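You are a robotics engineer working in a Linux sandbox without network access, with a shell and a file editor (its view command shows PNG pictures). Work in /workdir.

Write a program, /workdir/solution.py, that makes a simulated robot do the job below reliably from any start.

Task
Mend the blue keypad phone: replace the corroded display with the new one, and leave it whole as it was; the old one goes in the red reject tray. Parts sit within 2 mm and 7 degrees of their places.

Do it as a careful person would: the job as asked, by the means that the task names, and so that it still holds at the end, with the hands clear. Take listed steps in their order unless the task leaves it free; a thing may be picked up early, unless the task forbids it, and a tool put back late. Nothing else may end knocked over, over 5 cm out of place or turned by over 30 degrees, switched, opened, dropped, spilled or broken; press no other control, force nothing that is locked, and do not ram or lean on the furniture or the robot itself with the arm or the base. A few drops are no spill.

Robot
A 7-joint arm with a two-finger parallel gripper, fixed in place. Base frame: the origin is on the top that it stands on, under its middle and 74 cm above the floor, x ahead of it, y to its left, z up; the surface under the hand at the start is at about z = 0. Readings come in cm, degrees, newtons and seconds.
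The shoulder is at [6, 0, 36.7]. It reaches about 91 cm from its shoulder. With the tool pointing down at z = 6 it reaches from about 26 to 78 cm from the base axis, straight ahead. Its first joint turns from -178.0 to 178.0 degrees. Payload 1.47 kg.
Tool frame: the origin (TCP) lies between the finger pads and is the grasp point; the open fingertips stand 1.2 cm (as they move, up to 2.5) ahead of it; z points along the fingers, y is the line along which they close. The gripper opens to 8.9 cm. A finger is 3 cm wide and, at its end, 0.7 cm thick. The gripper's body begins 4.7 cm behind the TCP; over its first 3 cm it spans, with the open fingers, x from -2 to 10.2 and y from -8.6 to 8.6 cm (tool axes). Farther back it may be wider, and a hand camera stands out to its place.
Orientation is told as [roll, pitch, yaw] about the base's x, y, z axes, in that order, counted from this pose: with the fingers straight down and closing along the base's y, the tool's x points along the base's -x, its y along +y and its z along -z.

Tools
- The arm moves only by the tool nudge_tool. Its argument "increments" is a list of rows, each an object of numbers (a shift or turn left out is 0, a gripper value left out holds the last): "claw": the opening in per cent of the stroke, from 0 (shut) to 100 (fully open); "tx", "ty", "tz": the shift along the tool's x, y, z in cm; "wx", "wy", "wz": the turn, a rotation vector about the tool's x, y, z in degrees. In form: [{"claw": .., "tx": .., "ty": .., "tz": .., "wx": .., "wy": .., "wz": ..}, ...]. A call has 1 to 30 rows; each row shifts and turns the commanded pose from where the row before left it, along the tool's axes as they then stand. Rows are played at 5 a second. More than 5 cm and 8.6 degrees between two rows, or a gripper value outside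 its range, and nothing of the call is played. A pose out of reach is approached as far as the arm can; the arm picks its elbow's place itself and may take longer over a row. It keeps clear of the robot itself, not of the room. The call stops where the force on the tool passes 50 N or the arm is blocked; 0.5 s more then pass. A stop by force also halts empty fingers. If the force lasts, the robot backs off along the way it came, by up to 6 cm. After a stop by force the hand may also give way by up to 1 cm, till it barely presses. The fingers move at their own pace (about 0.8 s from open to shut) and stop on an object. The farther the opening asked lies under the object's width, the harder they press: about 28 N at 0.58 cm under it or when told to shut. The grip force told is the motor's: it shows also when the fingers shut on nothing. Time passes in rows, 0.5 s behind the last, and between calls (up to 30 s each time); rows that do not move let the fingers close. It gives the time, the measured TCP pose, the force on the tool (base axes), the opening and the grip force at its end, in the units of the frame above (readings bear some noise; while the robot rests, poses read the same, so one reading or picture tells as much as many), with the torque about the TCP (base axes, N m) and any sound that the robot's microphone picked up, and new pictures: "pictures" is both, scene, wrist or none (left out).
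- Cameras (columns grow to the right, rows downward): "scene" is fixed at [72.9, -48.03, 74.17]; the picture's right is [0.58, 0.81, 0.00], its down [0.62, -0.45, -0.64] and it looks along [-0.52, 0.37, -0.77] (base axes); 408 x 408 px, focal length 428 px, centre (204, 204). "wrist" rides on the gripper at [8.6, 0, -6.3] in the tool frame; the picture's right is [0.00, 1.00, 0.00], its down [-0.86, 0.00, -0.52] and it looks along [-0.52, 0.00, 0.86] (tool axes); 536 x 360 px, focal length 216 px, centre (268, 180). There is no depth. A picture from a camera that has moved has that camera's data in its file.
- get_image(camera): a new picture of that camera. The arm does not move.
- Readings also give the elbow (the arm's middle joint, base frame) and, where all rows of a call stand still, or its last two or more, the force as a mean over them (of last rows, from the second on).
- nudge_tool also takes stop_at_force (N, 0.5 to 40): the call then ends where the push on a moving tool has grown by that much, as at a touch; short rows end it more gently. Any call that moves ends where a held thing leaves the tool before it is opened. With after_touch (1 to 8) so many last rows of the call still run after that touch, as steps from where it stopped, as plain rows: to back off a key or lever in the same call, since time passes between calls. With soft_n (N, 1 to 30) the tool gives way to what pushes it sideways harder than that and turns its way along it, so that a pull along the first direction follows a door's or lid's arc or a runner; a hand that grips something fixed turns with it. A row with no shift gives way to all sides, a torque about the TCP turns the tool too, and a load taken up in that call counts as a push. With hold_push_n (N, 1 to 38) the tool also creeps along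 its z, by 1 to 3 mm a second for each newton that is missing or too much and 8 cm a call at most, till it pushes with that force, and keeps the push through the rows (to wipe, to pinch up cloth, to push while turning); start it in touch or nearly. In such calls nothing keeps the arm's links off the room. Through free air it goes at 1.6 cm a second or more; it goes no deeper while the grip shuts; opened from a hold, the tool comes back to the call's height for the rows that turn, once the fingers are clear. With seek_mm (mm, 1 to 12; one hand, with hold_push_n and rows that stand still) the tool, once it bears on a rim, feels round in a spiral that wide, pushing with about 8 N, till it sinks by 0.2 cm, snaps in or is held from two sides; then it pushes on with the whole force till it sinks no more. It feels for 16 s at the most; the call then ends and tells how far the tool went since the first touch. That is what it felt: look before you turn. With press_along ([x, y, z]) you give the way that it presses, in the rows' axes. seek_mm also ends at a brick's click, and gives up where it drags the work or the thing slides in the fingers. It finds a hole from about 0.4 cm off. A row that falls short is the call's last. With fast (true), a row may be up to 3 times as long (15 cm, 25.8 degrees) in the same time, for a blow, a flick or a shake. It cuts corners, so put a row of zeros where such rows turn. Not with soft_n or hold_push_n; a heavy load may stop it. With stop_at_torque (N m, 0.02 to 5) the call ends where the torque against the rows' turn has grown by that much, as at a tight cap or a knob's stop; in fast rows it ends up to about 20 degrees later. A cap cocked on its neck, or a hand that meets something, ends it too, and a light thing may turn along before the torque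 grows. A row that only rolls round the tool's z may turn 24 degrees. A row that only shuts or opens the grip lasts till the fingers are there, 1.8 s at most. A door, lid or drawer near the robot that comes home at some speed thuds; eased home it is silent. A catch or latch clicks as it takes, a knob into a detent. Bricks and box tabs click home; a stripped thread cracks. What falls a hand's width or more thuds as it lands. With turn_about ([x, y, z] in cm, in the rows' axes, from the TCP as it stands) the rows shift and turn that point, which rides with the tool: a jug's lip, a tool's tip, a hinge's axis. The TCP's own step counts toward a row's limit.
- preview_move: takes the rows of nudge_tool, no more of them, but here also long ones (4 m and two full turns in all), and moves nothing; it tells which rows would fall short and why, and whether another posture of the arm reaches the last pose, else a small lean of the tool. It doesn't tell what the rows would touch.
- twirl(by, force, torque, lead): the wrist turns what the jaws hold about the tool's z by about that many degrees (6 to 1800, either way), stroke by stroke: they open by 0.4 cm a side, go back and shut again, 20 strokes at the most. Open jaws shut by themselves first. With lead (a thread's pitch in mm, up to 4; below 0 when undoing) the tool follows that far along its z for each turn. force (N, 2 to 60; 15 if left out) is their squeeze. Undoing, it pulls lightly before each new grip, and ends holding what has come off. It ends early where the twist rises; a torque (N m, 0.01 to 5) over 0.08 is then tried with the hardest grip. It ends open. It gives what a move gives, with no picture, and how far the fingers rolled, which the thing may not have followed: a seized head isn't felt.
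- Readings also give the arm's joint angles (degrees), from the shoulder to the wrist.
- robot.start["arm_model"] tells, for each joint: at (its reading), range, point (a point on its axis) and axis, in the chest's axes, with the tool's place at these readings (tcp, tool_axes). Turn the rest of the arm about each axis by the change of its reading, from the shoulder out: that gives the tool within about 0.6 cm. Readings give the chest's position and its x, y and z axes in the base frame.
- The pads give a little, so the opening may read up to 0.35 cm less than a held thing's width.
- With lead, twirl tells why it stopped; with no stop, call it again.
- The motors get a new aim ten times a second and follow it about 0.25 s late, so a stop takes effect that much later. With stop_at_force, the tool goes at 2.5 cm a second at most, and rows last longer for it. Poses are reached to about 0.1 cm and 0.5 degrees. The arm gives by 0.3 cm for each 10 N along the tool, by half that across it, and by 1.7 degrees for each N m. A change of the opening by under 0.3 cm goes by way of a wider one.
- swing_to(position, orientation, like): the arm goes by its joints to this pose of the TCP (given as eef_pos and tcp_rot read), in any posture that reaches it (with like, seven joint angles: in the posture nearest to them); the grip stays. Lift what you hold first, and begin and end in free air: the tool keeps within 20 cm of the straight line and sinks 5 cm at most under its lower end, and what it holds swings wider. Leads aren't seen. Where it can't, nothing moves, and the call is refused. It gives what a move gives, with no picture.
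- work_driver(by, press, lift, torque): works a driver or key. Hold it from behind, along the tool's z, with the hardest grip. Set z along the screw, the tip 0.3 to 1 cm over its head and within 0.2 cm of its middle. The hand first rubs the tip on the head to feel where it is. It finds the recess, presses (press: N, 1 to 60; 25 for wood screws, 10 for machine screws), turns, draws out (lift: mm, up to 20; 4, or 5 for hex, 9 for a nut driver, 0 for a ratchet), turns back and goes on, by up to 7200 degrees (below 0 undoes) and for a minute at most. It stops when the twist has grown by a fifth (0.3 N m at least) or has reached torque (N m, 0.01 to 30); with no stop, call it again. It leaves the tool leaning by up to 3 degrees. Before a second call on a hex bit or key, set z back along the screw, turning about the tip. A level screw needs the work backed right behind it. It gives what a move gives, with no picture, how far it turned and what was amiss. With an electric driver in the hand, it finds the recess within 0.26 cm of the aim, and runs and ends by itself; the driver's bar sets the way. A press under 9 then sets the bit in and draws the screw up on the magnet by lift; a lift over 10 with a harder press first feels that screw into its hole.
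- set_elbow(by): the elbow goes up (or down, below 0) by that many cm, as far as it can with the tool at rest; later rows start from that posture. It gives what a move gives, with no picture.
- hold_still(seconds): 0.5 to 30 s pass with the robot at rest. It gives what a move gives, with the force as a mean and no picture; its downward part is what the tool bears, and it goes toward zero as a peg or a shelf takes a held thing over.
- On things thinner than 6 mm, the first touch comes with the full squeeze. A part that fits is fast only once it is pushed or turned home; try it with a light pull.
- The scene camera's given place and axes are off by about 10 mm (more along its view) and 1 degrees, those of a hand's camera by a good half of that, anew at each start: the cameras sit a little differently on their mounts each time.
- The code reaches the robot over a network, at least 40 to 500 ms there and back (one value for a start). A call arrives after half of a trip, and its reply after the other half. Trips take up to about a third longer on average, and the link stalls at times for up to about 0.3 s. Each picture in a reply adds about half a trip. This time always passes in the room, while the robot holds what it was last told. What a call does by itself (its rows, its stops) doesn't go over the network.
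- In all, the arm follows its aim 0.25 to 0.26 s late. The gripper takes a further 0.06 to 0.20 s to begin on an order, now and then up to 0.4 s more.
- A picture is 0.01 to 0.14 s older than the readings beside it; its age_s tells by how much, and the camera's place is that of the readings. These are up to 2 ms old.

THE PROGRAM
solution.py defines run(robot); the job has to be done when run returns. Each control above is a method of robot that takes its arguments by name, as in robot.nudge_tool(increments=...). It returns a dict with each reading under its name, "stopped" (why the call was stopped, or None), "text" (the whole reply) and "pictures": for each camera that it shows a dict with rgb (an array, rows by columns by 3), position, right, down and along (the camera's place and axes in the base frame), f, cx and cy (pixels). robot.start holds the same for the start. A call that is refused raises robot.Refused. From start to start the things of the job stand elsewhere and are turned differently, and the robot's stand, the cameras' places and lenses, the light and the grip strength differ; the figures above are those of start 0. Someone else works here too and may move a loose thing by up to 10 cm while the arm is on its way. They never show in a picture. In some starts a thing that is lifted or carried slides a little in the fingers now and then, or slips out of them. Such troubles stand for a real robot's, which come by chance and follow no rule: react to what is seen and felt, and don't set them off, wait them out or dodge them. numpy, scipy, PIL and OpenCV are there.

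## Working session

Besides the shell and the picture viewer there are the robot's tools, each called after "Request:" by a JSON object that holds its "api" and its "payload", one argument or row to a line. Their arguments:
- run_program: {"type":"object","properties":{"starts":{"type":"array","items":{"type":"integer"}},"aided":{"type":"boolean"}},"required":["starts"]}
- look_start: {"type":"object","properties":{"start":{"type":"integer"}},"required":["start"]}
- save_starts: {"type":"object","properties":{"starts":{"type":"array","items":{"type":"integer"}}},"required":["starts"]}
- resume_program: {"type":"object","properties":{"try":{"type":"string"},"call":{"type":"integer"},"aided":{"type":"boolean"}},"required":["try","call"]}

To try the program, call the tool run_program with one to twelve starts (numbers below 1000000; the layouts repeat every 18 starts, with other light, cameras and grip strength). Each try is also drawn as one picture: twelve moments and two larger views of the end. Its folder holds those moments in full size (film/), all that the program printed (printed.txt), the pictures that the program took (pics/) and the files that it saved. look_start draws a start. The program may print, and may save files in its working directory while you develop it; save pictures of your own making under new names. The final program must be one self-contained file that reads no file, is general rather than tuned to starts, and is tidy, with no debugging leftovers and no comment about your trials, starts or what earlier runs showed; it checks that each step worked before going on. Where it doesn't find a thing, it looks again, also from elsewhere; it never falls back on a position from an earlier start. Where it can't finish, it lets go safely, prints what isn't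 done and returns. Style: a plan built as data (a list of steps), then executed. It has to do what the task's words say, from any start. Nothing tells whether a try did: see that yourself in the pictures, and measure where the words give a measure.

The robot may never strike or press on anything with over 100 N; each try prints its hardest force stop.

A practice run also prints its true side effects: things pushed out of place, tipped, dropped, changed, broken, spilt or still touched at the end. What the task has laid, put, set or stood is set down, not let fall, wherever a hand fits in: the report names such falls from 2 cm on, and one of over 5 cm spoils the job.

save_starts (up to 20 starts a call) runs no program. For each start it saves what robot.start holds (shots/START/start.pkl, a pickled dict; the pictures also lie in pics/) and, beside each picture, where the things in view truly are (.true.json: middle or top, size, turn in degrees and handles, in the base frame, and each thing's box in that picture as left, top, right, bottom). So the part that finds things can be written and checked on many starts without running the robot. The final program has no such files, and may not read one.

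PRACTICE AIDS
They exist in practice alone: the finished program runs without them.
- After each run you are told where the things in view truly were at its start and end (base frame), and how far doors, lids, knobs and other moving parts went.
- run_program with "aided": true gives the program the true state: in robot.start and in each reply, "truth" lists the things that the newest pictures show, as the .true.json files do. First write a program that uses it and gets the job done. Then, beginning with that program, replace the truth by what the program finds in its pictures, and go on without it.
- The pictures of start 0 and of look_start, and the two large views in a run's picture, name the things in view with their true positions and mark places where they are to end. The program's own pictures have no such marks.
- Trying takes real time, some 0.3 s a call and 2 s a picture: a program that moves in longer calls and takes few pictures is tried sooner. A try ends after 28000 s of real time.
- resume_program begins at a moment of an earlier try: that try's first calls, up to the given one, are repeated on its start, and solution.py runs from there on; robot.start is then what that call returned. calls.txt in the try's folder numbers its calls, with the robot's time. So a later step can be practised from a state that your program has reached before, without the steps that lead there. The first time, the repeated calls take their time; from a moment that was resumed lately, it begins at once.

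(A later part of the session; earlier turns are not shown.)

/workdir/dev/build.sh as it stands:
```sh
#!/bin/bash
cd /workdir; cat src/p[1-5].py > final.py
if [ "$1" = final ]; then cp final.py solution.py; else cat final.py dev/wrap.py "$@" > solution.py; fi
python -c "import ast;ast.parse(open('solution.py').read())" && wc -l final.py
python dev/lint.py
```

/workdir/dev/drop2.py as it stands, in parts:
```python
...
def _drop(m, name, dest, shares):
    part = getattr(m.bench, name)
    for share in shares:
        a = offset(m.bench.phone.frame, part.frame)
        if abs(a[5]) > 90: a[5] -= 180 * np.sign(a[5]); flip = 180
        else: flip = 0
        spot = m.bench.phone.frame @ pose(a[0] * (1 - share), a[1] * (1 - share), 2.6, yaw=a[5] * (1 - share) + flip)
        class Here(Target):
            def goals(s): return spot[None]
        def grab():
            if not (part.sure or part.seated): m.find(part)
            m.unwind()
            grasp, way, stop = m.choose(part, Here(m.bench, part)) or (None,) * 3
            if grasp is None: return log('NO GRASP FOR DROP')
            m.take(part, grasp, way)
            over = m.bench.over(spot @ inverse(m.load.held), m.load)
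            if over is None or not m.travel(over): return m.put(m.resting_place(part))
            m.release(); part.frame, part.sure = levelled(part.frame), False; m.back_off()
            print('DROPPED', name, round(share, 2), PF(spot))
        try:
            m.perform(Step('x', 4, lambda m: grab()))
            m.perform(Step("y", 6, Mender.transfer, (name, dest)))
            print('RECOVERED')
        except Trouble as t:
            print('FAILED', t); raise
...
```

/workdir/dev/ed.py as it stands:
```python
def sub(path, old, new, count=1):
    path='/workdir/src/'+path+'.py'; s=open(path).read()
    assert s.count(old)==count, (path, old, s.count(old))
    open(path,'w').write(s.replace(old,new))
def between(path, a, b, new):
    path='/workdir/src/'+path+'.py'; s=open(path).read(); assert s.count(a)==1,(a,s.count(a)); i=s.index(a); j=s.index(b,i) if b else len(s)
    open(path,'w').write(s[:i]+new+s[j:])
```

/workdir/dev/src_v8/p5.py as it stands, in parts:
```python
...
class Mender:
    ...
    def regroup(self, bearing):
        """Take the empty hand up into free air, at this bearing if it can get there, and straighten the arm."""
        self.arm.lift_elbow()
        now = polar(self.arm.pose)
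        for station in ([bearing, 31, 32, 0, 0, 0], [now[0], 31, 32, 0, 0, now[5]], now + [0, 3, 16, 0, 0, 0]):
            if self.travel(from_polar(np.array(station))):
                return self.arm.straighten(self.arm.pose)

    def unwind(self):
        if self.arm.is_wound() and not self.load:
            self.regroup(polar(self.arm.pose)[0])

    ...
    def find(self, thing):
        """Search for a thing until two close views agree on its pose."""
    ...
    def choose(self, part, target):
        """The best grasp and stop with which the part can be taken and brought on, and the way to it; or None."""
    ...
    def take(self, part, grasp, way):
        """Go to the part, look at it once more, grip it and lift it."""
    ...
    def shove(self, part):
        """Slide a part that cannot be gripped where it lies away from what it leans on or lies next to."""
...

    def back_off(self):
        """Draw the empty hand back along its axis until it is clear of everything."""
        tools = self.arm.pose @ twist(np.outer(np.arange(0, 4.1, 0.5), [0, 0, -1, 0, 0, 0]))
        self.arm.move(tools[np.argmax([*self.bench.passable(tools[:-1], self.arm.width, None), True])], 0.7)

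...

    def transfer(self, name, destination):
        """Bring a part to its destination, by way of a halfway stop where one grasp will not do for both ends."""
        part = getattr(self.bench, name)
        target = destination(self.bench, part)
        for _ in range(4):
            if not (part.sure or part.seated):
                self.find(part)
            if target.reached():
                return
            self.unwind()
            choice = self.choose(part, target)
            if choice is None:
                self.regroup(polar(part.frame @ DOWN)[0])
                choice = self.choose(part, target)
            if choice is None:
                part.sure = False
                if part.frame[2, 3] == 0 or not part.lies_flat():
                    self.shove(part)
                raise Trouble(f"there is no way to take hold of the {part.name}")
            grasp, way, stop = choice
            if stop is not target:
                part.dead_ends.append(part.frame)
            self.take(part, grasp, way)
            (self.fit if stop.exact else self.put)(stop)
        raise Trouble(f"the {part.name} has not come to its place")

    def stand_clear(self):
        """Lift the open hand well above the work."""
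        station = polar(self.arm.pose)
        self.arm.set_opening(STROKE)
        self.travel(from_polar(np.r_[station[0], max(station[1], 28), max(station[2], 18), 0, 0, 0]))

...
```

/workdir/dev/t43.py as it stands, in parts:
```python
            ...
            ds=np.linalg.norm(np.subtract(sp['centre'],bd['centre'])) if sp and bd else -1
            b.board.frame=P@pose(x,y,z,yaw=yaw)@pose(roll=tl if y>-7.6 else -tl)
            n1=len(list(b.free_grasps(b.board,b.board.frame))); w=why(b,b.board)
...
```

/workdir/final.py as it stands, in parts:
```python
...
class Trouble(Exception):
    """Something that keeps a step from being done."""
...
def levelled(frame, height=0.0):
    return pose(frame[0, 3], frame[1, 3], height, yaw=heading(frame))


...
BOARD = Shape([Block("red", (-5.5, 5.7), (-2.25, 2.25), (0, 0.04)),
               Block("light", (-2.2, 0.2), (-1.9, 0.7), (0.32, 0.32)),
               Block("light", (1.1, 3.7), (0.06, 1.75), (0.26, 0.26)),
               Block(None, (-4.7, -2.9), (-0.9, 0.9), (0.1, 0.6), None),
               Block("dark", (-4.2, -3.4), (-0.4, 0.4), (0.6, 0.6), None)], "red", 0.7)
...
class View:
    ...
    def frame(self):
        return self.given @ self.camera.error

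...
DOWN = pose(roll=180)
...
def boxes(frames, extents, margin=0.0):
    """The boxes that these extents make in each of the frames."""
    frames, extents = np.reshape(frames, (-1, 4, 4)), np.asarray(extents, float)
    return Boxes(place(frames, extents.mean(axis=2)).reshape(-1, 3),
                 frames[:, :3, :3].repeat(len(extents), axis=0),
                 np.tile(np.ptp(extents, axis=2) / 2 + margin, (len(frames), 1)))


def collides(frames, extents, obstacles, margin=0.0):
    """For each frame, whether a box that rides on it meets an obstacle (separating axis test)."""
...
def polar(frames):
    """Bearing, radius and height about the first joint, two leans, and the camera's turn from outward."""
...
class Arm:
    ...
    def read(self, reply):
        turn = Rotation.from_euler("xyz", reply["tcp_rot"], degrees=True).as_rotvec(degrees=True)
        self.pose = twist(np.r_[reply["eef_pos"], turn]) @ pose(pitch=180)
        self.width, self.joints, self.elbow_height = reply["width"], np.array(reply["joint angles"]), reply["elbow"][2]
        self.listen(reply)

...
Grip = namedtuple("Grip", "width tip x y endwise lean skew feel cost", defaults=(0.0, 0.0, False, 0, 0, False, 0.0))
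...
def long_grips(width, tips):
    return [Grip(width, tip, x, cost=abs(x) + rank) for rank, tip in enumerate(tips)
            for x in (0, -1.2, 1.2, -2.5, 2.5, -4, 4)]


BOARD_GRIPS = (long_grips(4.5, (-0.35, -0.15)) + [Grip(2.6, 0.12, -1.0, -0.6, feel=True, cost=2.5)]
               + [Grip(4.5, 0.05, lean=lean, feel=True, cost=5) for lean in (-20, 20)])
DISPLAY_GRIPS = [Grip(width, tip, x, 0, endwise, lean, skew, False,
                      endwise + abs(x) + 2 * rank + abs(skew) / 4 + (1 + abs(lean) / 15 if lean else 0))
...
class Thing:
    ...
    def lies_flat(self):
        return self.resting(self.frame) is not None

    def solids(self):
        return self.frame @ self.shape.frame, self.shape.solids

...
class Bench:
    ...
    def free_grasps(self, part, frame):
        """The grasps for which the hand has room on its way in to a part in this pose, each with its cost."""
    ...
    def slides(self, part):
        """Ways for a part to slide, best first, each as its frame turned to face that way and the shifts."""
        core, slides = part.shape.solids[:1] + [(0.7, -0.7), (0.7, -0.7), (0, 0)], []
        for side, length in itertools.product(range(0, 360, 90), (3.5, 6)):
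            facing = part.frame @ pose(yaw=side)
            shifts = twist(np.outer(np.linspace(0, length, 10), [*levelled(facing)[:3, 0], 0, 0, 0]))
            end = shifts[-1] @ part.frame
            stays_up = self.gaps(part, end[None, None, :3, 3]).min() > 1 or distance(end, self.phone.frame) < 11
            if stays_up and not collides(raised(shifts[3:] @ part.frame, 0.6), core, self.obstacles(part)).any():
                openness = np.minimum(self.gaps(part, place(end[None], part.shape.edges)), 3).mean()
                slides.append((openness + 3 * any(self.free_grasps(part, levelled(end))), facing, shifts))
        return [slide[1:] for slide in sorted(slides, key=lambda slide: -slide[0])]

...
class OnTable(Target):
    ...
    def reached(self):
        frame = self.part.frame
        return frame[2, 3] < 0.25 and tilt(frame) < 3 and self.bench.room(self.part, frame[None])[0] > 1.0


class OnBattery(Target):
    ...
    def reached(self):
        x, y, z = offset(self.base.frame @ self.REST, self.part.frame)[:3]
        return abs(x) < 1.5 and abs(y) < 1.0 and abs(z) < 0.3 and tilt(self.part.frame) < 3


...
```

```bash
cd /workdir/dev; cat > /tmp/e.py <<'E'
from ed import *
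sub('p4','''BOARD_GRIPS = (long_grips(4.5, (-0.35, -0.15)) + [Grip(2.6, 0.12, -1.0, -0.6, feel=True, cost=2.5)]
               + [Grip(4.5, 0.05, lean=lean, feel=True, cost=5) for lean in (-20, 20)])
''','''SHIELD_GRIPS = [Grip(2.6, 0.12, -1.0, -0.6, feel=True, cost=2.5), Grip(2.6, 0.22, -1.0, -0.6, feel=True, cost=4),
                Grip(1.7, 0.12, 2.4, 0.9, feel=True, cost=4.5)]
BOARD_GRIPS = (long_grips(4.5, (-0.35, -0.15)) + SHIELD_GRIPS
               + [Grip(4.5, 0.05, lean=lean, feel=True, cost=5) for lean in (-20, 20)])
''')
sub('p4','''        for side, length in itertools.product(range(0, 360, 90), (3.5, 6)):
''','''        sides = (90, 180, 270) if part is self.board else (0, 90, 180, 270)  # the board's speaker lies loose in it
        for side, length in itertools.product(sides, (3.5, 6)):
''')
sub('p4','''                slides.append((openness + 3 * any(self.free_grasps(part, levelled(end))), facing, shifts))
''','''                grippable = any(self.free_grasps(part, levelled(end))) or any(self.free_grasps(part, end))
                slides.append((openness + 3 * grippable + min(polar(end)[1], 26) / 3, facing, shifts))
''')
sub('p5','''    def back_off(self):
''','''    def make_room(self, part):
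        """Help a part that cannot be gripped: take the housing away from beside the board, or slide the part."""
        bench, housing = self.bench, self.bench.housing
        if part is bench.board and part.frame[2, 3] < 1.5:
            if collides(part.frame[None], BOARD.solids, boxes(*housing.solids()), 2)[0]:
                housing.dead_ends.append(housing.frame)
                if self.shift(housing, OnTable(bench, housing)):
                    return
        if part.frame[2, 3] == 0 or not part.lies_flat():
            self.shove(part)

    def back_off(self):
''')
between('/workdir/src/p5.py','''    def transfer(self, name, destination):''','''    def stand_clear(self):''','''    def ascertain(self, part):
        if not (part.sure or part.seated):
            self.find(part)

    def shift(self, part, target):
        """Bring a part to the target, or halfway where one grasp will not do for both ends; tells whether it could."""
        self.ascertain(part)
        self.unwind()
        choice = self.choose(part, target)
        if choice is None:
            self.regroup(polar(part.frame @ DOWN)[0])
            choice = self.choose(part, target)
        if choice is None:
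            return False
        grasp, way, stop = choice
        if stop is not target:
            part.dead_ends.append(part.frame)
        self.take(part, grasp, way)
        (self.fit if stop.exact else self.put)(stop)
        return True

    def transfer(self, name, destination):
        """Move a part until it is seen to be at its destination."""
        part = getattr(self.bench, name)
        target = destination(self.bench, part)
        for _ in range(4):
            self.ascertain(part)
            if target.reached():
                return
            if not self.shift(part, target):
                part.sure = False
                self.make_room(part)
                raise Trouble(f"there is no way to take hold of the {part.name}")
        raise Trouble(f"the {part.name} has not come to its place")

''')
E
cat ed.py; PYTHONPATH=. python /tmp/e.py; ./build.sh dev/drop2.py; sed -n '/def ascertain/,/def stand_clear/p' ../src/p5.py | tail -8
sed -i 's/b.board.frame=P@pose(x,y,z,yaw=yaw)@pose(roll=tl if y>-7.6 else -tl)/b.board.frame=P@pose(x,y,z,yaw=yaw)@pose(roll=tl if y>-7.0 else -tl)/' t43.py; python t43.py 057
```

```text
def sub(path, old, new, count=1):
    path='/workdir/src/'+path+'.py'; s=open(path).read()
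    assert s.count(old)==count, (path, old, s.count(old))
    open(path,'w').write(s.replace(old,new))
def between(path, a, b, new):
    path='/workdir/src/'+path+'.py'; s=open(path).read(); assert s.count(a)==1,(a,s.count(a)); i=s.index(a); j=s.index(b,i) if b else len(s)
    open(path,'w').write(s[:i]+new+s[j:])
1670 final.py
UNUSED make_room
_start0 (-24.54 -8.92 -> ('-27.74', '-9.49', '0.00', '-55.0', '0.0') spk 3.9 H [-39.1 -12.2] base [-35.  10.] grasps 0 no housing 0 [['reach'], ['reach'], ['reject '], ['reject ']]
_start0 never noted
_start1 (1.15 -7.90 2 -> ('1.17', '-7.44', '0.77', '-0.0', '20.2') spk 4.0 H [ -0.  -11.9] base [30. -5.] grasps 2 no housing 4 [['inner h'], [], ['phone'], ['phone']]
_start1 (0.96 -5.76 2 -> ('0.93', '-5.80', '0.58', '-0.1', '15.5') spk 3.9 H [ -0.  -11.9] base [30. -5.] grasps 0 no housing 2 [['inner h'], ['inner h'], ['phone'], ['phone']]
start11 (1.57 -9.94 2 -> ('1.60', '-7.23', '0.79', '-0.3', '16.5') spk 3.9 H [  0.  -11.9] base [-35. -10.] grasps 2 no housing 4 [[], [], ['phone'], ['phone']]
start11 (0.94 -5.86 2 -> ('0.64', '-6.35', '0.52', '-1.3', '13.5') spk 3.9 H [  0.  -11.9] base [-35. -10.] grasps 2 no housing 4 [['inner h'], ['inner h'], [], []]
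start11 (1.18 -8.12 2 -> ('1.35', '-7.22', '0.74', '0.7', '18.4') spk 3.9 H [  0.  -11.9] base [-35. -10.] grasps 2 no housing 4 [[], [], ['phone'], ['phone']]
start11 (0.70 -4.55 2 -> ('0.67', '-5.08', '0.97', '-0.1', '25.5') spk 3.9 H [  0.  -11.9] base [-35. -10.] grasps 2 no housing 2 [[], [], [], []]
start12 (0.97 -6.87 2 -> ('0.74', '-7.03', '1.21', '-0.5', '7.7') spk 3.9 H [ -0.2 -11.8] base [30. -5.] grasps 4 no housing 8 [[], [], [], []]
start12 (1.17 -7.50 2 -> ('1.10', '-7.15', '0.81', '-0.6', '19.5') spk 3.9 H [ -0.2 -11.8] base [30. -5.] grasps 4 no housing 4 [[], [], ['phone'], ['phone']]
_start2 (-1.07 -4.60  -> ('-1.03', '-5.19', '1.00', '-0.0', '24.5') spk 3.9 H [ -4.5 -11.9] base [ 25. -10.] grasps 0 no housing 1 [['inner h'], ['inner h'], ['reach'], ['reach']]
_start3 (-0.48 -5.08  -> ('-0.40', '-6.03', '0.56', '-0.5', '14.3') spk 4.2 H [ -3.  -11.9] base [ 25. -10.] grasps 0 no housing 2 [['inner h'], ['inner h'], ['reach'], ['reach']]
_start4 (-2.17 -4.47  -> ('-2.18', '-5.32', '0.76', '4.0', '15.8') spk 3.9 H [ -7.6 -12. ] base [ 25. -10.] grasps 2 no housing 4 [[], [], ['phone', 'reach'], ['phone', 'reach']]
_start5 (-1.12 -4.93  -> ('-1.67', '-5.44', '0.67', '3.4', '15.9') spk 3.9 H [ -4.6 -12. ] base [ 25. -10.] grasps 0 no housing 3 [['inner h'], ['inner h'], ['phone', 'reach'], ['phone', 'reach']]
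_start6 (-0.90 -4.35  -> ('-0.87', '-5.41', '0.71', '-0.1', '17.9') spk 3.9 H [ -4.4 -11.9] base [ 25. -10.] grasps 0 no housing 2 [['inner h'], ['inner h'], ['pedestal', 'phone'], ['pedestal']]
_start7 (-2.12 -5.81  -> ('-2.16', '-6.77', '0.53', '-0.4', '12.7') spk 3.9 H [ -6.1 -11.8] base [ 25. -10.] grasps 2 no housing 6 [['inner h'], ['inner h'], [], []]
_start8 (0.29 -9.89 2 -> ('0.28', '-7.27', '0.70', '-0.0', '19.7') spk 3.9 H [ -1.4 -12. ] base [30. -5.] grasps 3 no housing 4 [[], [], ['phone'], ['phone']]
_start8 (0.19 -6.12 2 -> ('0.13', '-6.44', '0.54', '0.0', '12.9') spk 4.1 H [ -1.4 -12. ] base [30. -5.] grasps 2 no housing 6 [['inner h'], ['inner h'], [], []]
_start9 (1.21 -7.58 2 -> ('1.40', '-7.47', '0.80', '-0.5', '20.4') spk 3.8 H [  0. -12.] base [30. -5.] grasps 3 no housing 4 [['inner h'], [], ['phone'], ['phone']]Traceback (most recent call last):
  File "/tmp/e.py", line 31, in <module>
    between('/workdir/src/p5.py','''    def transfer(self, name, destination):''','''    def stand_clear(self):''','''    def ascertain(self, part):
    ~~~~~~~^^^^^^^^^^^^^^^^^^^^^^^^^^^^^^^^^^^^^^^^^^^^^^^^^^^^^^^^^^^^^^^^^^^^^^^^^^^^^^^^^^^^^^^^^^^^^^^^^^^^^^^^^^^^^^^^^^^^^^^^^^^^^^^^^^^^^^^^^
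            if not (part.sure or part.seated):
            ^^^^^^^^^^^^^^^^^^^^^^^^^^^^^^^^^^
    ...<32 lines>...
    
    
    ''')
    ^^^^
  File "/workdir/dev/ed.py", line 7, in between
    path='/workdir/src/'+path+'.py'; s=open(path).read(); assert s.count(a)==1,(a,s.count(a)); i=s.index(a); j=s.index(b,i) if b else len(s)
                                       ~~~~^^^^^^
FileNotFoundError: [Errno 2] No such file or directory: '/workdir/src//workdir/src/p5.py.py'
```

```bash
cd /workdir/dev; python - <<'E'
s=open('/tmp/e.py').read()
open('/tmp/e2.py','w').write("from ed import *\n"+s[s.index("between("):].replace("'/workdir/src/p5.py'","'p5'"))
E
PYTHONPATH=. python /tmp/e2.py; sed -i 's/Step("y", 6,/Step("y", 8,/' drop2.py; ./build.sh dev/drop2.py
```

```text
1679 final.py
```

Request:
{"api": "run_program", "payload": {
  "starts": [1,2,3,4,6,8,9,11],
  "aided": true
}}

```text
start 1: the program ran to its end; ended at 529 s after 374 calls; force stops 0; side effects: none; picture: runs/058_start1/film.png
truly, at the start (base frame, cm): new display middle [6.0, -16.9, 1.6], turned 163.0 degrees; grey inner housing middle [17.7, -24.7, 2.7], turned 135.0 degrees; blue battery cover middle [17.7, -24.7, 3.7], turned 135.0 degrees; tray top [33.6, -44.7, 0.4], turned 114.0 degrees
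truly, at the end (base frame, cm): keypad middle [15.8, -22.9, 2.2], turned 135.0 degrees; new display middle [6.0, -16.9, 1.6], turned 163.0 degrees; red circuit board middle [21.8, -19.4, 0.7], turned 135.0 degrees; round speaker middle [24.6, -22.1, 0.8], turned 153.0 degrees; purple keypad-phone battery middle [24.9, -14.9, 1.7], turned 135.0 degrees; phone fascia middle [17.7, -24.7, 2.2], turned 135.0 degrees; grey inner housing middle [26.2, -16.2, 0.9], turned 135.0 degrees; blue battery cover middle [36.8, -28.9, 0.4], turned 135.0 degrees; corroded display middle [19.8, -26.9, 2.2], turned 135.0 degrees; tray top [33.6, -44.7, 0.4], turned 114.0 degrees; small parts board middle [6.0, -16.9, 0.7], turned 163.0 degrees; leaflet middle [1.9, -40.6, 13.3], turned 135.0 degrees; red reject tray middle [33.6, -44.7, 1.0], turned 114.0 degrees
Done: find the phone.
Done: measure the phone and the room around it.
Done: find the new display.
Done: find the reject tray.
Done: take off the battery cover.
Done: take out the inner housing with the battery.
Done: lift out the circuit board.
DROPPED board 0.33 (1.22 -7.98 2.60 yaw 0.0 tilt 0.0)
RECOVERED
DROPPED board 0.52 (0.85 -5.77 2.60 yaw 0.1 tilt 0.0)
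Trying again: the fingers did not close on the circuit board.
Trying again: the fingers did not close on the circuit board.
Trying again: the fingers did not close on the circuit board.
Trying again: the fingers did not close on the circuit board.
Trying again: the fingers did not close on the circuit board.
Trying again: the fingers did not close on the circuit board.
Trying again: the fingers did not close on the circuit board.
FAILED the fingers did not close on the circuit board
Stopped: the fingers did not close on the circuit board.
Not done: drops board.

start 2: the program ran to its end; ended at 631 s after 478 calls; force stops 1, the hardest at 50 N; side effects: none; picture: runs/058_start2/film.png
truly, at the start (base frame, cm): new display middle [-7.5, -15.8, 1.6], turned 146.0 degrees; phone fascia middle [10.6, -24.7, 2.2], turned 135.0 degrees; grey inner housing middle [10.6, -24.7, 2.7], turned 135.0 degrees; blue battery cover middle [10.6, -24.7, 3.7], turned 135.0 degrees; tray top [23.9, -41.2, 0.4], turned 167.0 degrees; leaflet middle [-3.8, -41.8, 13.3], turned 135.0 degrees; red reject tray middle [23.9, -41.2, 1.0], turned 167.0 degrees; small parts board middle [-7.5, -15.8, 0.7], turned 146.0 degrees
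truly, at the end (base frame, cm): keypad middle [8.8, -22.9, 2.2], turned 135.0 degrees; new display middle [-7.5, -15.8, 1.6], turned 146.0 degrees; red circuit board middle [24.2, -17.1, 2.2], turned 134.0 degrees; round speaker middle [26.9, -20.0, 2.4], turned 137.0 degrees; phone fascia middle [10.6, -24.7, 2.2], turned 135.0 degrees; grey inner housing middle [25.3, -18.8, 0.9], turned 134.0 degrees; blue battery cover middle [34.0, -31.2, 0.4], turned 135.0 degrees; corroded display middle [12.7, -26.9, 2.2], turned 135.0 degrees; tray top [23.9, -41.2, 0.4], turned 167.0 degrees; red reject tray middle [23.9, -41.2, 1.0], turned 167.0 degrees; small parts board middle [-7.5, -15.8, 0.7], turned 146.0 degrees; leaflet middle [-3.8, -41.8, 13.3], turned 135.0 degrees
Done: find the phone.
Done: measure the phone and the room around it.
Done: find the new display.
Done: find the reject tray.
Done: take off the battery cover.
Done: take out the inner housing with the battery.
Done: lift out the circuit board.
DROPPED board 0.61 (-1.11 -4.70 2.60 yaw -0.4 tilt 0.0)
RECOVERED
DROPPED board 0.5 (-1.32 -6.13 2.60 yaw -0.6 tilt 0.0)
Trying again: the fingers did not close on the circuit board.
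Trying again: the fingers did not close on the circuit board.
Trying again: the fingers did not close on the circuit board.
Trying again: the fingers did not close on the circuit board.
Trying again: there is no way to take hold of the circuit board.
RECOVERED
DROPPED board 0.19 (-3.42 -11.76 2.60 yaw -0.8 tilt 0.0)
RECOVERED
DROPPED board 0.46 (-2.26 -7.92 2.60 yaw -0.5 tilt 0.0)
Trying again: the part slipped out of the fingers.
RECOVERED
Done: drops board.

start 3: the program ran to its end; ended at 420 s after 315 calls; force stops 0; side effects: none; picture: runs/058_start3/film.png
truly, at the start (base frame, cm): new display middle [-4.5, -16.7, 1.6], turned 120.0 degrees; phone fascia middle [10.6, -24.7, 2.2], turned 135.0 degrees; grey inner housing middle [10.6, -24.7, 2.7], turned 135.0 degrees; blue battery cover middle [10.6, -24.7, 3.7], turned 135.0 degrees; tray top [25.2, -35.2, 0.4], turned 106.0 degrees; leaflet middle [-4.4, -40.3, 13.3], turned 135.0 degrees; small parts board middle [-4.5, -16.7, 0.7], turned 120.0 degrees; red reject tray middle [25.2, -35.2, 1.0], turned 106.0 degrees
truly, at the end (base frame, cm): keypad middle [8.8, -22.9, 2.2], turned 135.0 degrees; new display middle [-4.5, -16.7, 1.6], turned 120.0 degrees; red circuit board middle [15.0, -21.0, 0.8], turned 135.0 degrees; round speaker middle [17.3, -18.9, 0.3], turned -104.0 degrees; purple keypad-phone battery middle [21.1, -16.2, 1.7], turned 135.0 degrees; phone fascia middle [10.6, -24.7, 2.2], turned 135.0 degrees; grey inner housing middle [22.3, -17.4, 0.9], turned 135.0 degrees; blue battery cover middle [34.9, -27.9, 0.4], turned 135.0 degrees; corroded display middle [12.7, -26.9, 2.2], turned 135.0 degrees; tray top [25.2, -35.2, 0.4], turned 106.0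 degrees; red reject tray middle [25.2, -35.2, 1.0], turned 106.0 degrees; small parts board middle [-4.5, -16.7, 0.7], turned 120.0 degrees; leaflet middle [-4.4, -40.3, 13.3], turned 135.0 degrees
Done: find the phone.
Done: measure the phone and the room around it.
Done: find the new display.
Done: find the reject tray.
Done: take off the battery cover.
Done: take out the inner housing with the battery.
Done: lift out the circuit board.
DROPPED board 0.58 (-0.57 -5.13 2.60 yaw 0.1 tilt 0.0)
Trying again: there is no way to take hold of the circuit board.
Trying again: the fingers did not get down beside the circuit board.
Trying again: the fingers did not get down beside the circuit board.
Trying again: the fingers did not get down beside the circuit board.
Trying again: the fingers did not get down beside the circuit board.
Trying again: the fingers did not get down beside the circuit board.
Trying again: the fingers did not get down beside the circuit board.
FAILED the fingers did not get down beside the circuit board
Stopped: the fingers did not get down beside the circuit board.
Not done: drops board.

start 4: the program ran to its end; ended at 816 s after 578 calls; force stops 0; side effects: none; picture: runs/058_start4/film.png
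truly, at the start (base frame, cm): new display middle [7.0, -16.1, 1.6], turned 178.0 degrees; phone fascia middle [25.0, -10.0, 2.2], turned 180.0 degrees; grey inner housing middle [25.0, -10.0, 2.7], turned 180.0 degrees; blue battery cover middle [25.0, -10.0, 3.7], turned 180.0 degrees; tray top [49.4, -13.5, 0.4], turned 162.0 degrees
truly, at the end (base frame, cm): keypad middle [22.4, -10.0, 2.2], turned -180.0 degrees; new display middle [7.0, -16.1, 1.6], turned 178.0 degrees; red circuit board middle [32.8, -4.7, 1.4], turned -46.0 degrees; round speaker middle [30.1, -1.9, 0.8], turned -47.0 degrees; purple keypad-phone battery middle [38.8, -5.5, 1.7], turned -90.0 degrees; phone fascia middle [25.0, -10.0, 2.2], turned 180.0 degrees; grey inner housing middle [38.8, -3.7, 0.9], turned -90.0 degrees; blue battery cover middle [48.9, -1.0, 0.4], turned -180.0 degrees; corroded display middle [28.0, -10.0, 2.2], turned 180.0 degrees; tray top [49.4, -13.5, 0.4], turned 162.0 degrees; red reject tray middle [49.4, -13.5, 1.0], turned 162.0 degrees; leaflet middle [25.7, -32.0, 13.3], turned 178.0 degrees; small parts board middle [7.0, -16.1, 0.7], turned 178.0 degrees
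Done: find the phone.
Done: measure the phone and the room around it.
Done: find the new display.
Done: find the reject tray.
Done: take off the battery cover.
Done: take out the inner housing with the battery.
Done: lift out the circuit board.
DROPPED board 0.63 (-2.09 -4.47 2.60 yaw 0.2 tilt 0.0)
Trying again: there is no way to take hold of the circuit board.
RECOVERED
Trying again: the part slipped out of the fingers.
DROPPED board 0.37 (-3.57 -8.47 2.60 yaw 0.7 tilt 0.0)
Trying again: there is no way to take hold of the circuit board.
Trying again: the part slipped out of the fingers.
RECOVERED
DROPPED board 0.6 (-5.40 -1.64 2.60 yaw 144.6 tilt 0.0)
Trying again: the fingers did not close on the circuit board.
Trying again: the fingers did not close on the circuit board.
Trying again: the fingers did not close on the circuit board.
Trying again: the fingers did not close on the circuit board.
Trying again: the fingers did not close on the circuit board.
Trying again: the fingers did not close on the circuit board.
Trying again: the fingers did not close on the circuit board.
FAILED the part slipped out of the fingers
Stopped: the part slipped out of the fingers.
Not done: drops board.

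start 6: the program ran to its end; ended at 538 s after 367 calls; force stops 0; side effects: none; picture: runs/058_start6/film.png
truly, at the start (base frame, cm): new display middle [20.7, -2.5, 1.6], turned -123.0 degrees; phone fascia middle [24.7, 10.6, 2.2], turned -135.0 degrees; grey inner housing middle [24.7, 10.6, 2.7], turned -135.0 degrees; blue battery cover middle [24.7, 10.6, 3.7], turned -135.0 degrees; tray top [37.9, 19.9, 0.4], turned -143.0 degrees; red reject tray middle [37.9, 19.9, 1.0], turned -143.0 degrees; leaflet middle [40.6, -5.2, 13.3], turned -135.0 degrees; small parts board middle [20.7, -2.5, 0.7], turned -123.0 degrees
truly, at the end (base frame, cm): keypad middle [22.9, 8.8, 2.2], turned -135.0 degrees; new display middle [20.7, -2.5, 1.6], turned -123.0 degrees; red circuit board middle [20.3, 17.1, 0.2], turned -139.0 degrees; round speaker middle [22.6, 20.7, 0.6], turned -118.0 degrees; purple keypad-phone battery middle [17.1, 22.1, 1.7], turned -136.0 degrees; phone fascia middle [24.7, 10.6, 2.2], turned -135.0 degrees; grey inner housing middle [18.3, 23.3, 0.9], turned -136.0 degrees; blue battery cover middle [33.1, 31.9, 0.4], turned -135.0 degrees; corroded display middle [26.9, 12.7, 2.2], turned -135.0 degrees; tray top [37.9, 19.9, 0.4], turned -143.0 degrees; red reject tray middle [37.9, 19.9, 1.0], turned -143.0 degrees; small parts board middle [20.7, -2.5, 0.7], turned -123.0 degrees; leaflet middle [40.6, -5.2, 13.3], turned -135.0 degrees
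Done: find the phone.
Done: measure the phone and the room around it.
Done: find the new display.
Done: find the reject tray.
Done: take off the battery cover.
Done: take out the inner housing with the battery.
Done: lift out the circuit board.
DROPPED board 0.64 (-0.89 -4.29 2.60 yaw 0.0 tilt 0.0)
Trying again: there is no way to take hold of the circuit board.
RECOVERED
DROPPED board 0.38 (-1.64 -7.98 2.60 yaw 0.1 tilt 0.0)
Trying again: the fingers did not get down beside the circuit board.
Trying again: the fingers did not get down beside the circuit board.
Trying again: the fingers did not get down beside the circuit board.
Trying again: the fingers did not get down beside the circuit board.
Trying again: the fingers did not get down beside the circuit board.
Trying again: the fingers did not get down beside the circuit board.
Trying again: the fingers did not get down beside the circuit board.
FAILED the fingers did not get down beside the circuit board
Stopped: the fingers did not get down beside the circuit board.
Not done: drops board.

start 8: the program ran to its end; ended at 372 s after 278 calls; force stops 0; side effects: none; picture: runs/058_start8/film.png
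truly, at the start (base frame, cm): new display middle [6.2, -16.9, 1.6], turned 99.0 degrees; phone fascia middle [17.7, -24.7, 2.2], turned 135.0 degrees; grey inner housing middle [17.7, -24.7, 2.7], turned 135.0 degrees; blue battery cover middle [17.7, -24.7, 3.7], turned 135.0 degrees; tray top [28.2, -39.6, 0.4], turned 120.0 degrees; leaflet middle [3.2, -41.7, 13.3], turned 134.0 degrees; red reject tray middle [28.2, -39.6, 1.0], turned 120.0 degrees; small parts board middle [6.2, -16.9, 0.7], turned 99.0 degrees
truly, at the end (base frame, cm): keypad middle [15.8, -22.9, 2.2], turned 135.0 degrees; new display middle [6.2, -16.9, 1.6], turned 99.0 degrees; red circuit board middle [22.8, -19.3, 0.9], turned 136.0 degrees; round speaker middle [25.5, -22.1, 1.1], turned 136.0 degrees; purple keypad-phone battery middle [26.0, -15.9, 1.7], turned 136.0 degrees; phone fascia middle [17.7, -24.7, 2.2], turned 135.0 degrees; grey inner housing middle [27.3, -17.1, 0.9], turned 136.0 degrees; blue battery cover middle [36.8, -31.1, 0.4], turned 135.0 degrees; corroded display middle [19.8, -26.9, 2.2], turned 135.0 degrees; tray top [28.2, -39.6, 0.4], turned 120.0 degrees; red reject tray middle [28.2, -39.6, 1.0], turned 120.0 degrees; small parts board middle [6.2, -16.9, 0.7], turned 99.0 degrees; leaflet middle [3.2, -41.7, 13.3], turned 134.0 degrees
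Done: find the phone.
Done: measure the phone and the room around it.
Done: find the new display.
Done: find the reject tray.
Done: take off the battery cover.
Done: take out the inner housing with the battery.
Done: lift out the circuit board.
DROPPED board 0.17 (0.19 -9.82 2.60 yaw -0.5 tilt 0.0)
Trying again: the part slipped out of the fingers.
Trying again: there is no way to take hold of the circuit board.
Trying again: there is no way to take hold of the circuit board.
Trying again: there is no way to take hold of the circuit board.
Trying again: there is no way to take hold of the circuit board.
Trying again: there is no way to take hold of the circuit board.
Trying again: there is no way to take hold of the circuit board.
FAILED there is no way to take hold of the circuit board
Stopped: there is no way to take hold of the circuit board.
Not done: drops board.

start 9: the program ran to its end; ended at 568 s after 411 calls; force stops 0; side effects: none; picture: runs/058_start9/film.png
truly, at the start (base frame, cm): new display middle [24.3, -4.7, 1.6], turned -125.0 degrees; phone fascia middle [24.7, 17.7, 2.2], turned -135.0 degrees; grey inner housing middle [24.7, 17.7, 2.7], turned -135.0 degrees; blue battery cover middle [24.7, 17.7, 3.7], turned -135.0 degrees; tray top [34.0, 34.5, 0.4], turned -135.0 degrees; red reject tray middle [34.0, 34.5, 1.0], turned -135.0 degrees
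truly, at the end (base frame, cm): keypad middle [22.9, 15.8, 2.2], turned -135.0 degrees; new display middle [24.3, -4.7, 1.6], turned -125.0 degrees; red circuit board middle [21.5, 28.3, 0.2], turned -131.0 degrees; round speaker middle [24.0, 31.2, 0.4], turned -135.0 degrees; purple keypad-phone battery middle [18.0, 32.3, 1.7], turned -134.0 degrees; phone fascia middle [24.7, 17.7, 2.2], turned -135.0 degrees; grey inner housing middle [19.2, 33.6, 0.9], turned -134.0 degrees; blue battery cover middle [40.5, 27.3, 0.4], turned -135.0 degrees; corroded display middle [26.9, 19.8, 2.2], turned -135.0 degrees; tray top [34.0, 34.5, 0.4], turned -135.0 degrees; red reject tray middle [34.0, 34.5, 1.0], turned -135.0 degrees; leaflet middle [48.8, 11.6, 13.3], turned -134.0 degrees; small parts board middle [24.3, -4.7, 0.7], turned -125.0 degrees
Done: find the phone.
Done: measure the phone and the room around it.
Done: find the new display.
Done: find the reject tray.
Done: take off the battery cover.
Done: take out the inner housing with the battery.
Done: lift out the circuit board.
DROPPED board 0.37 (1.13 -7.67 2.60 yaw 0.3 tilt 0.0)
Trying again: the fingers did not close on the circuit board.
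Trying again: there is no way to take hold of the circuit board.
RECOVERED
DROPPED board 0.25 (-4.28 -11.34 2.60 yaw 0.6 tilt 0.0)
Trying again: the fingers did not close on the circuit board.
Trying again: the fingers did not close on the circuit board.
Trying again: the fingers did not close on the circuit board.
Trying again: the fingers did not close on the circuit board.
Trying again: the fingers did not close on the circuit board.
Trying again: the fingers did not close on the circuit board.
Trying again: the fingers did not close on the circuit board.
FAILED the fingers did not close on the circuit board
Stopped: the fingers did not close on the circuit board.
Not done: drops board.

start 11: the program ran to its end; ended at 882 s after 660 calls; force stops 0; side effects: none; picture: runs/058_start11/film.png
truly, at the start (base frame, cm): new display middle [12.7, -55.8, 1.6], turned -54.0 degrees; phone fascia middle [10.0, -35.0, 2.2], turned -90.0 degrees; grey inner housing middle [10.0, -35.0, 2.7], turned -90.0 degrees; blue battery cover middle [10.0, -35.0, 3.7], turned -90.0 degrees; tray top [12.3, -18.6, 0.4], turned -115.0 degrees; red reject tray middle [12.3, -18.6, 1.0], turned -115.0 degrees; small parts board middle [12.7, -55.8, 0.7], turned -54.0 degrees; leaflet middle [32.2, -36.1, 13.3], turned -90.0 degrees
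truly, at the end (base frame, cm): keypad middle [10.0, -37.6, 2.2], turned -90.0 degrees; new display middle [12.7, -55.8, 1.6], turned -54.0 degrees; red circuit board middle [0.4, -31.8, 0.2], turned -93.0 degrees; round speaker middle [2.2, -25.2, 0.3], turned -104.0 degrees; purple keypad-phone battery middle [-5.2, -29.5, 1.7], turned -91.0 degrees; phone fascia middle [10.0, -35.0, 2.2], turned -90.0 degrees; grey inner housing middle [-5.1, -27.6, 0.9], turned -91.0 degrees; blue battery cover middle [-0.4, -51.3, 0.4], turned -90.0 degrees; corroded display middle [10.0, -32.0, 2.2], turned -90.0 degrees; red reject tray middle [12.3, -18.6, 1.0], turned -115.0 degrees; small parts board middle [12.7, -55.8, 0.7], turned -54.0 degrees; leaflet middle [32.2, -36.1, 13.3], turned -90.0 degrees
Done: find the phone.
Done: measure the phone and the room around it.
Done: find the new display.
Done: find the reject tray.
Done: take off the battery cover.
Trying again: the new display was not found.
Done: take out the inner housing with the battery.
Done: lift out the circuit board.
DROPPED board 0.16 (1.43 -9.99 2.60 yaw -0.3 tilt 0.0)
Trying again: the part slipped out of the fingers.
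Trying again: there is no way to take hold of the circuit board.
Trying again: there is no way to take hold of the circuit board.
RECOVERED
DROPPED board 0.51 (-2.71 -7.67 2.60 yaw 0.1 tilt 0.0)
RECOVERED
DROPPED board 0.32 (-3.89 -10.27 2.60 yaw -0.1 tilt 0.0)
Trying again: the fingers did not close on the circuit board.
Trying again: the fingers did not close on the circuit board.
Trying again: the fingers did not close on the circuit board.
Trying again: the fingers did not close on the circuit board.
Trying again: the fingers did not close on the circuit board.
Trying again: the fingers did not close on the circuit board.
Trying again: the fingers did not close on the circuit board.
FAILED the fingers did not close on the circuit board
Stopped: the fingers did not close on the circuit board.
Not done: drops board.
```

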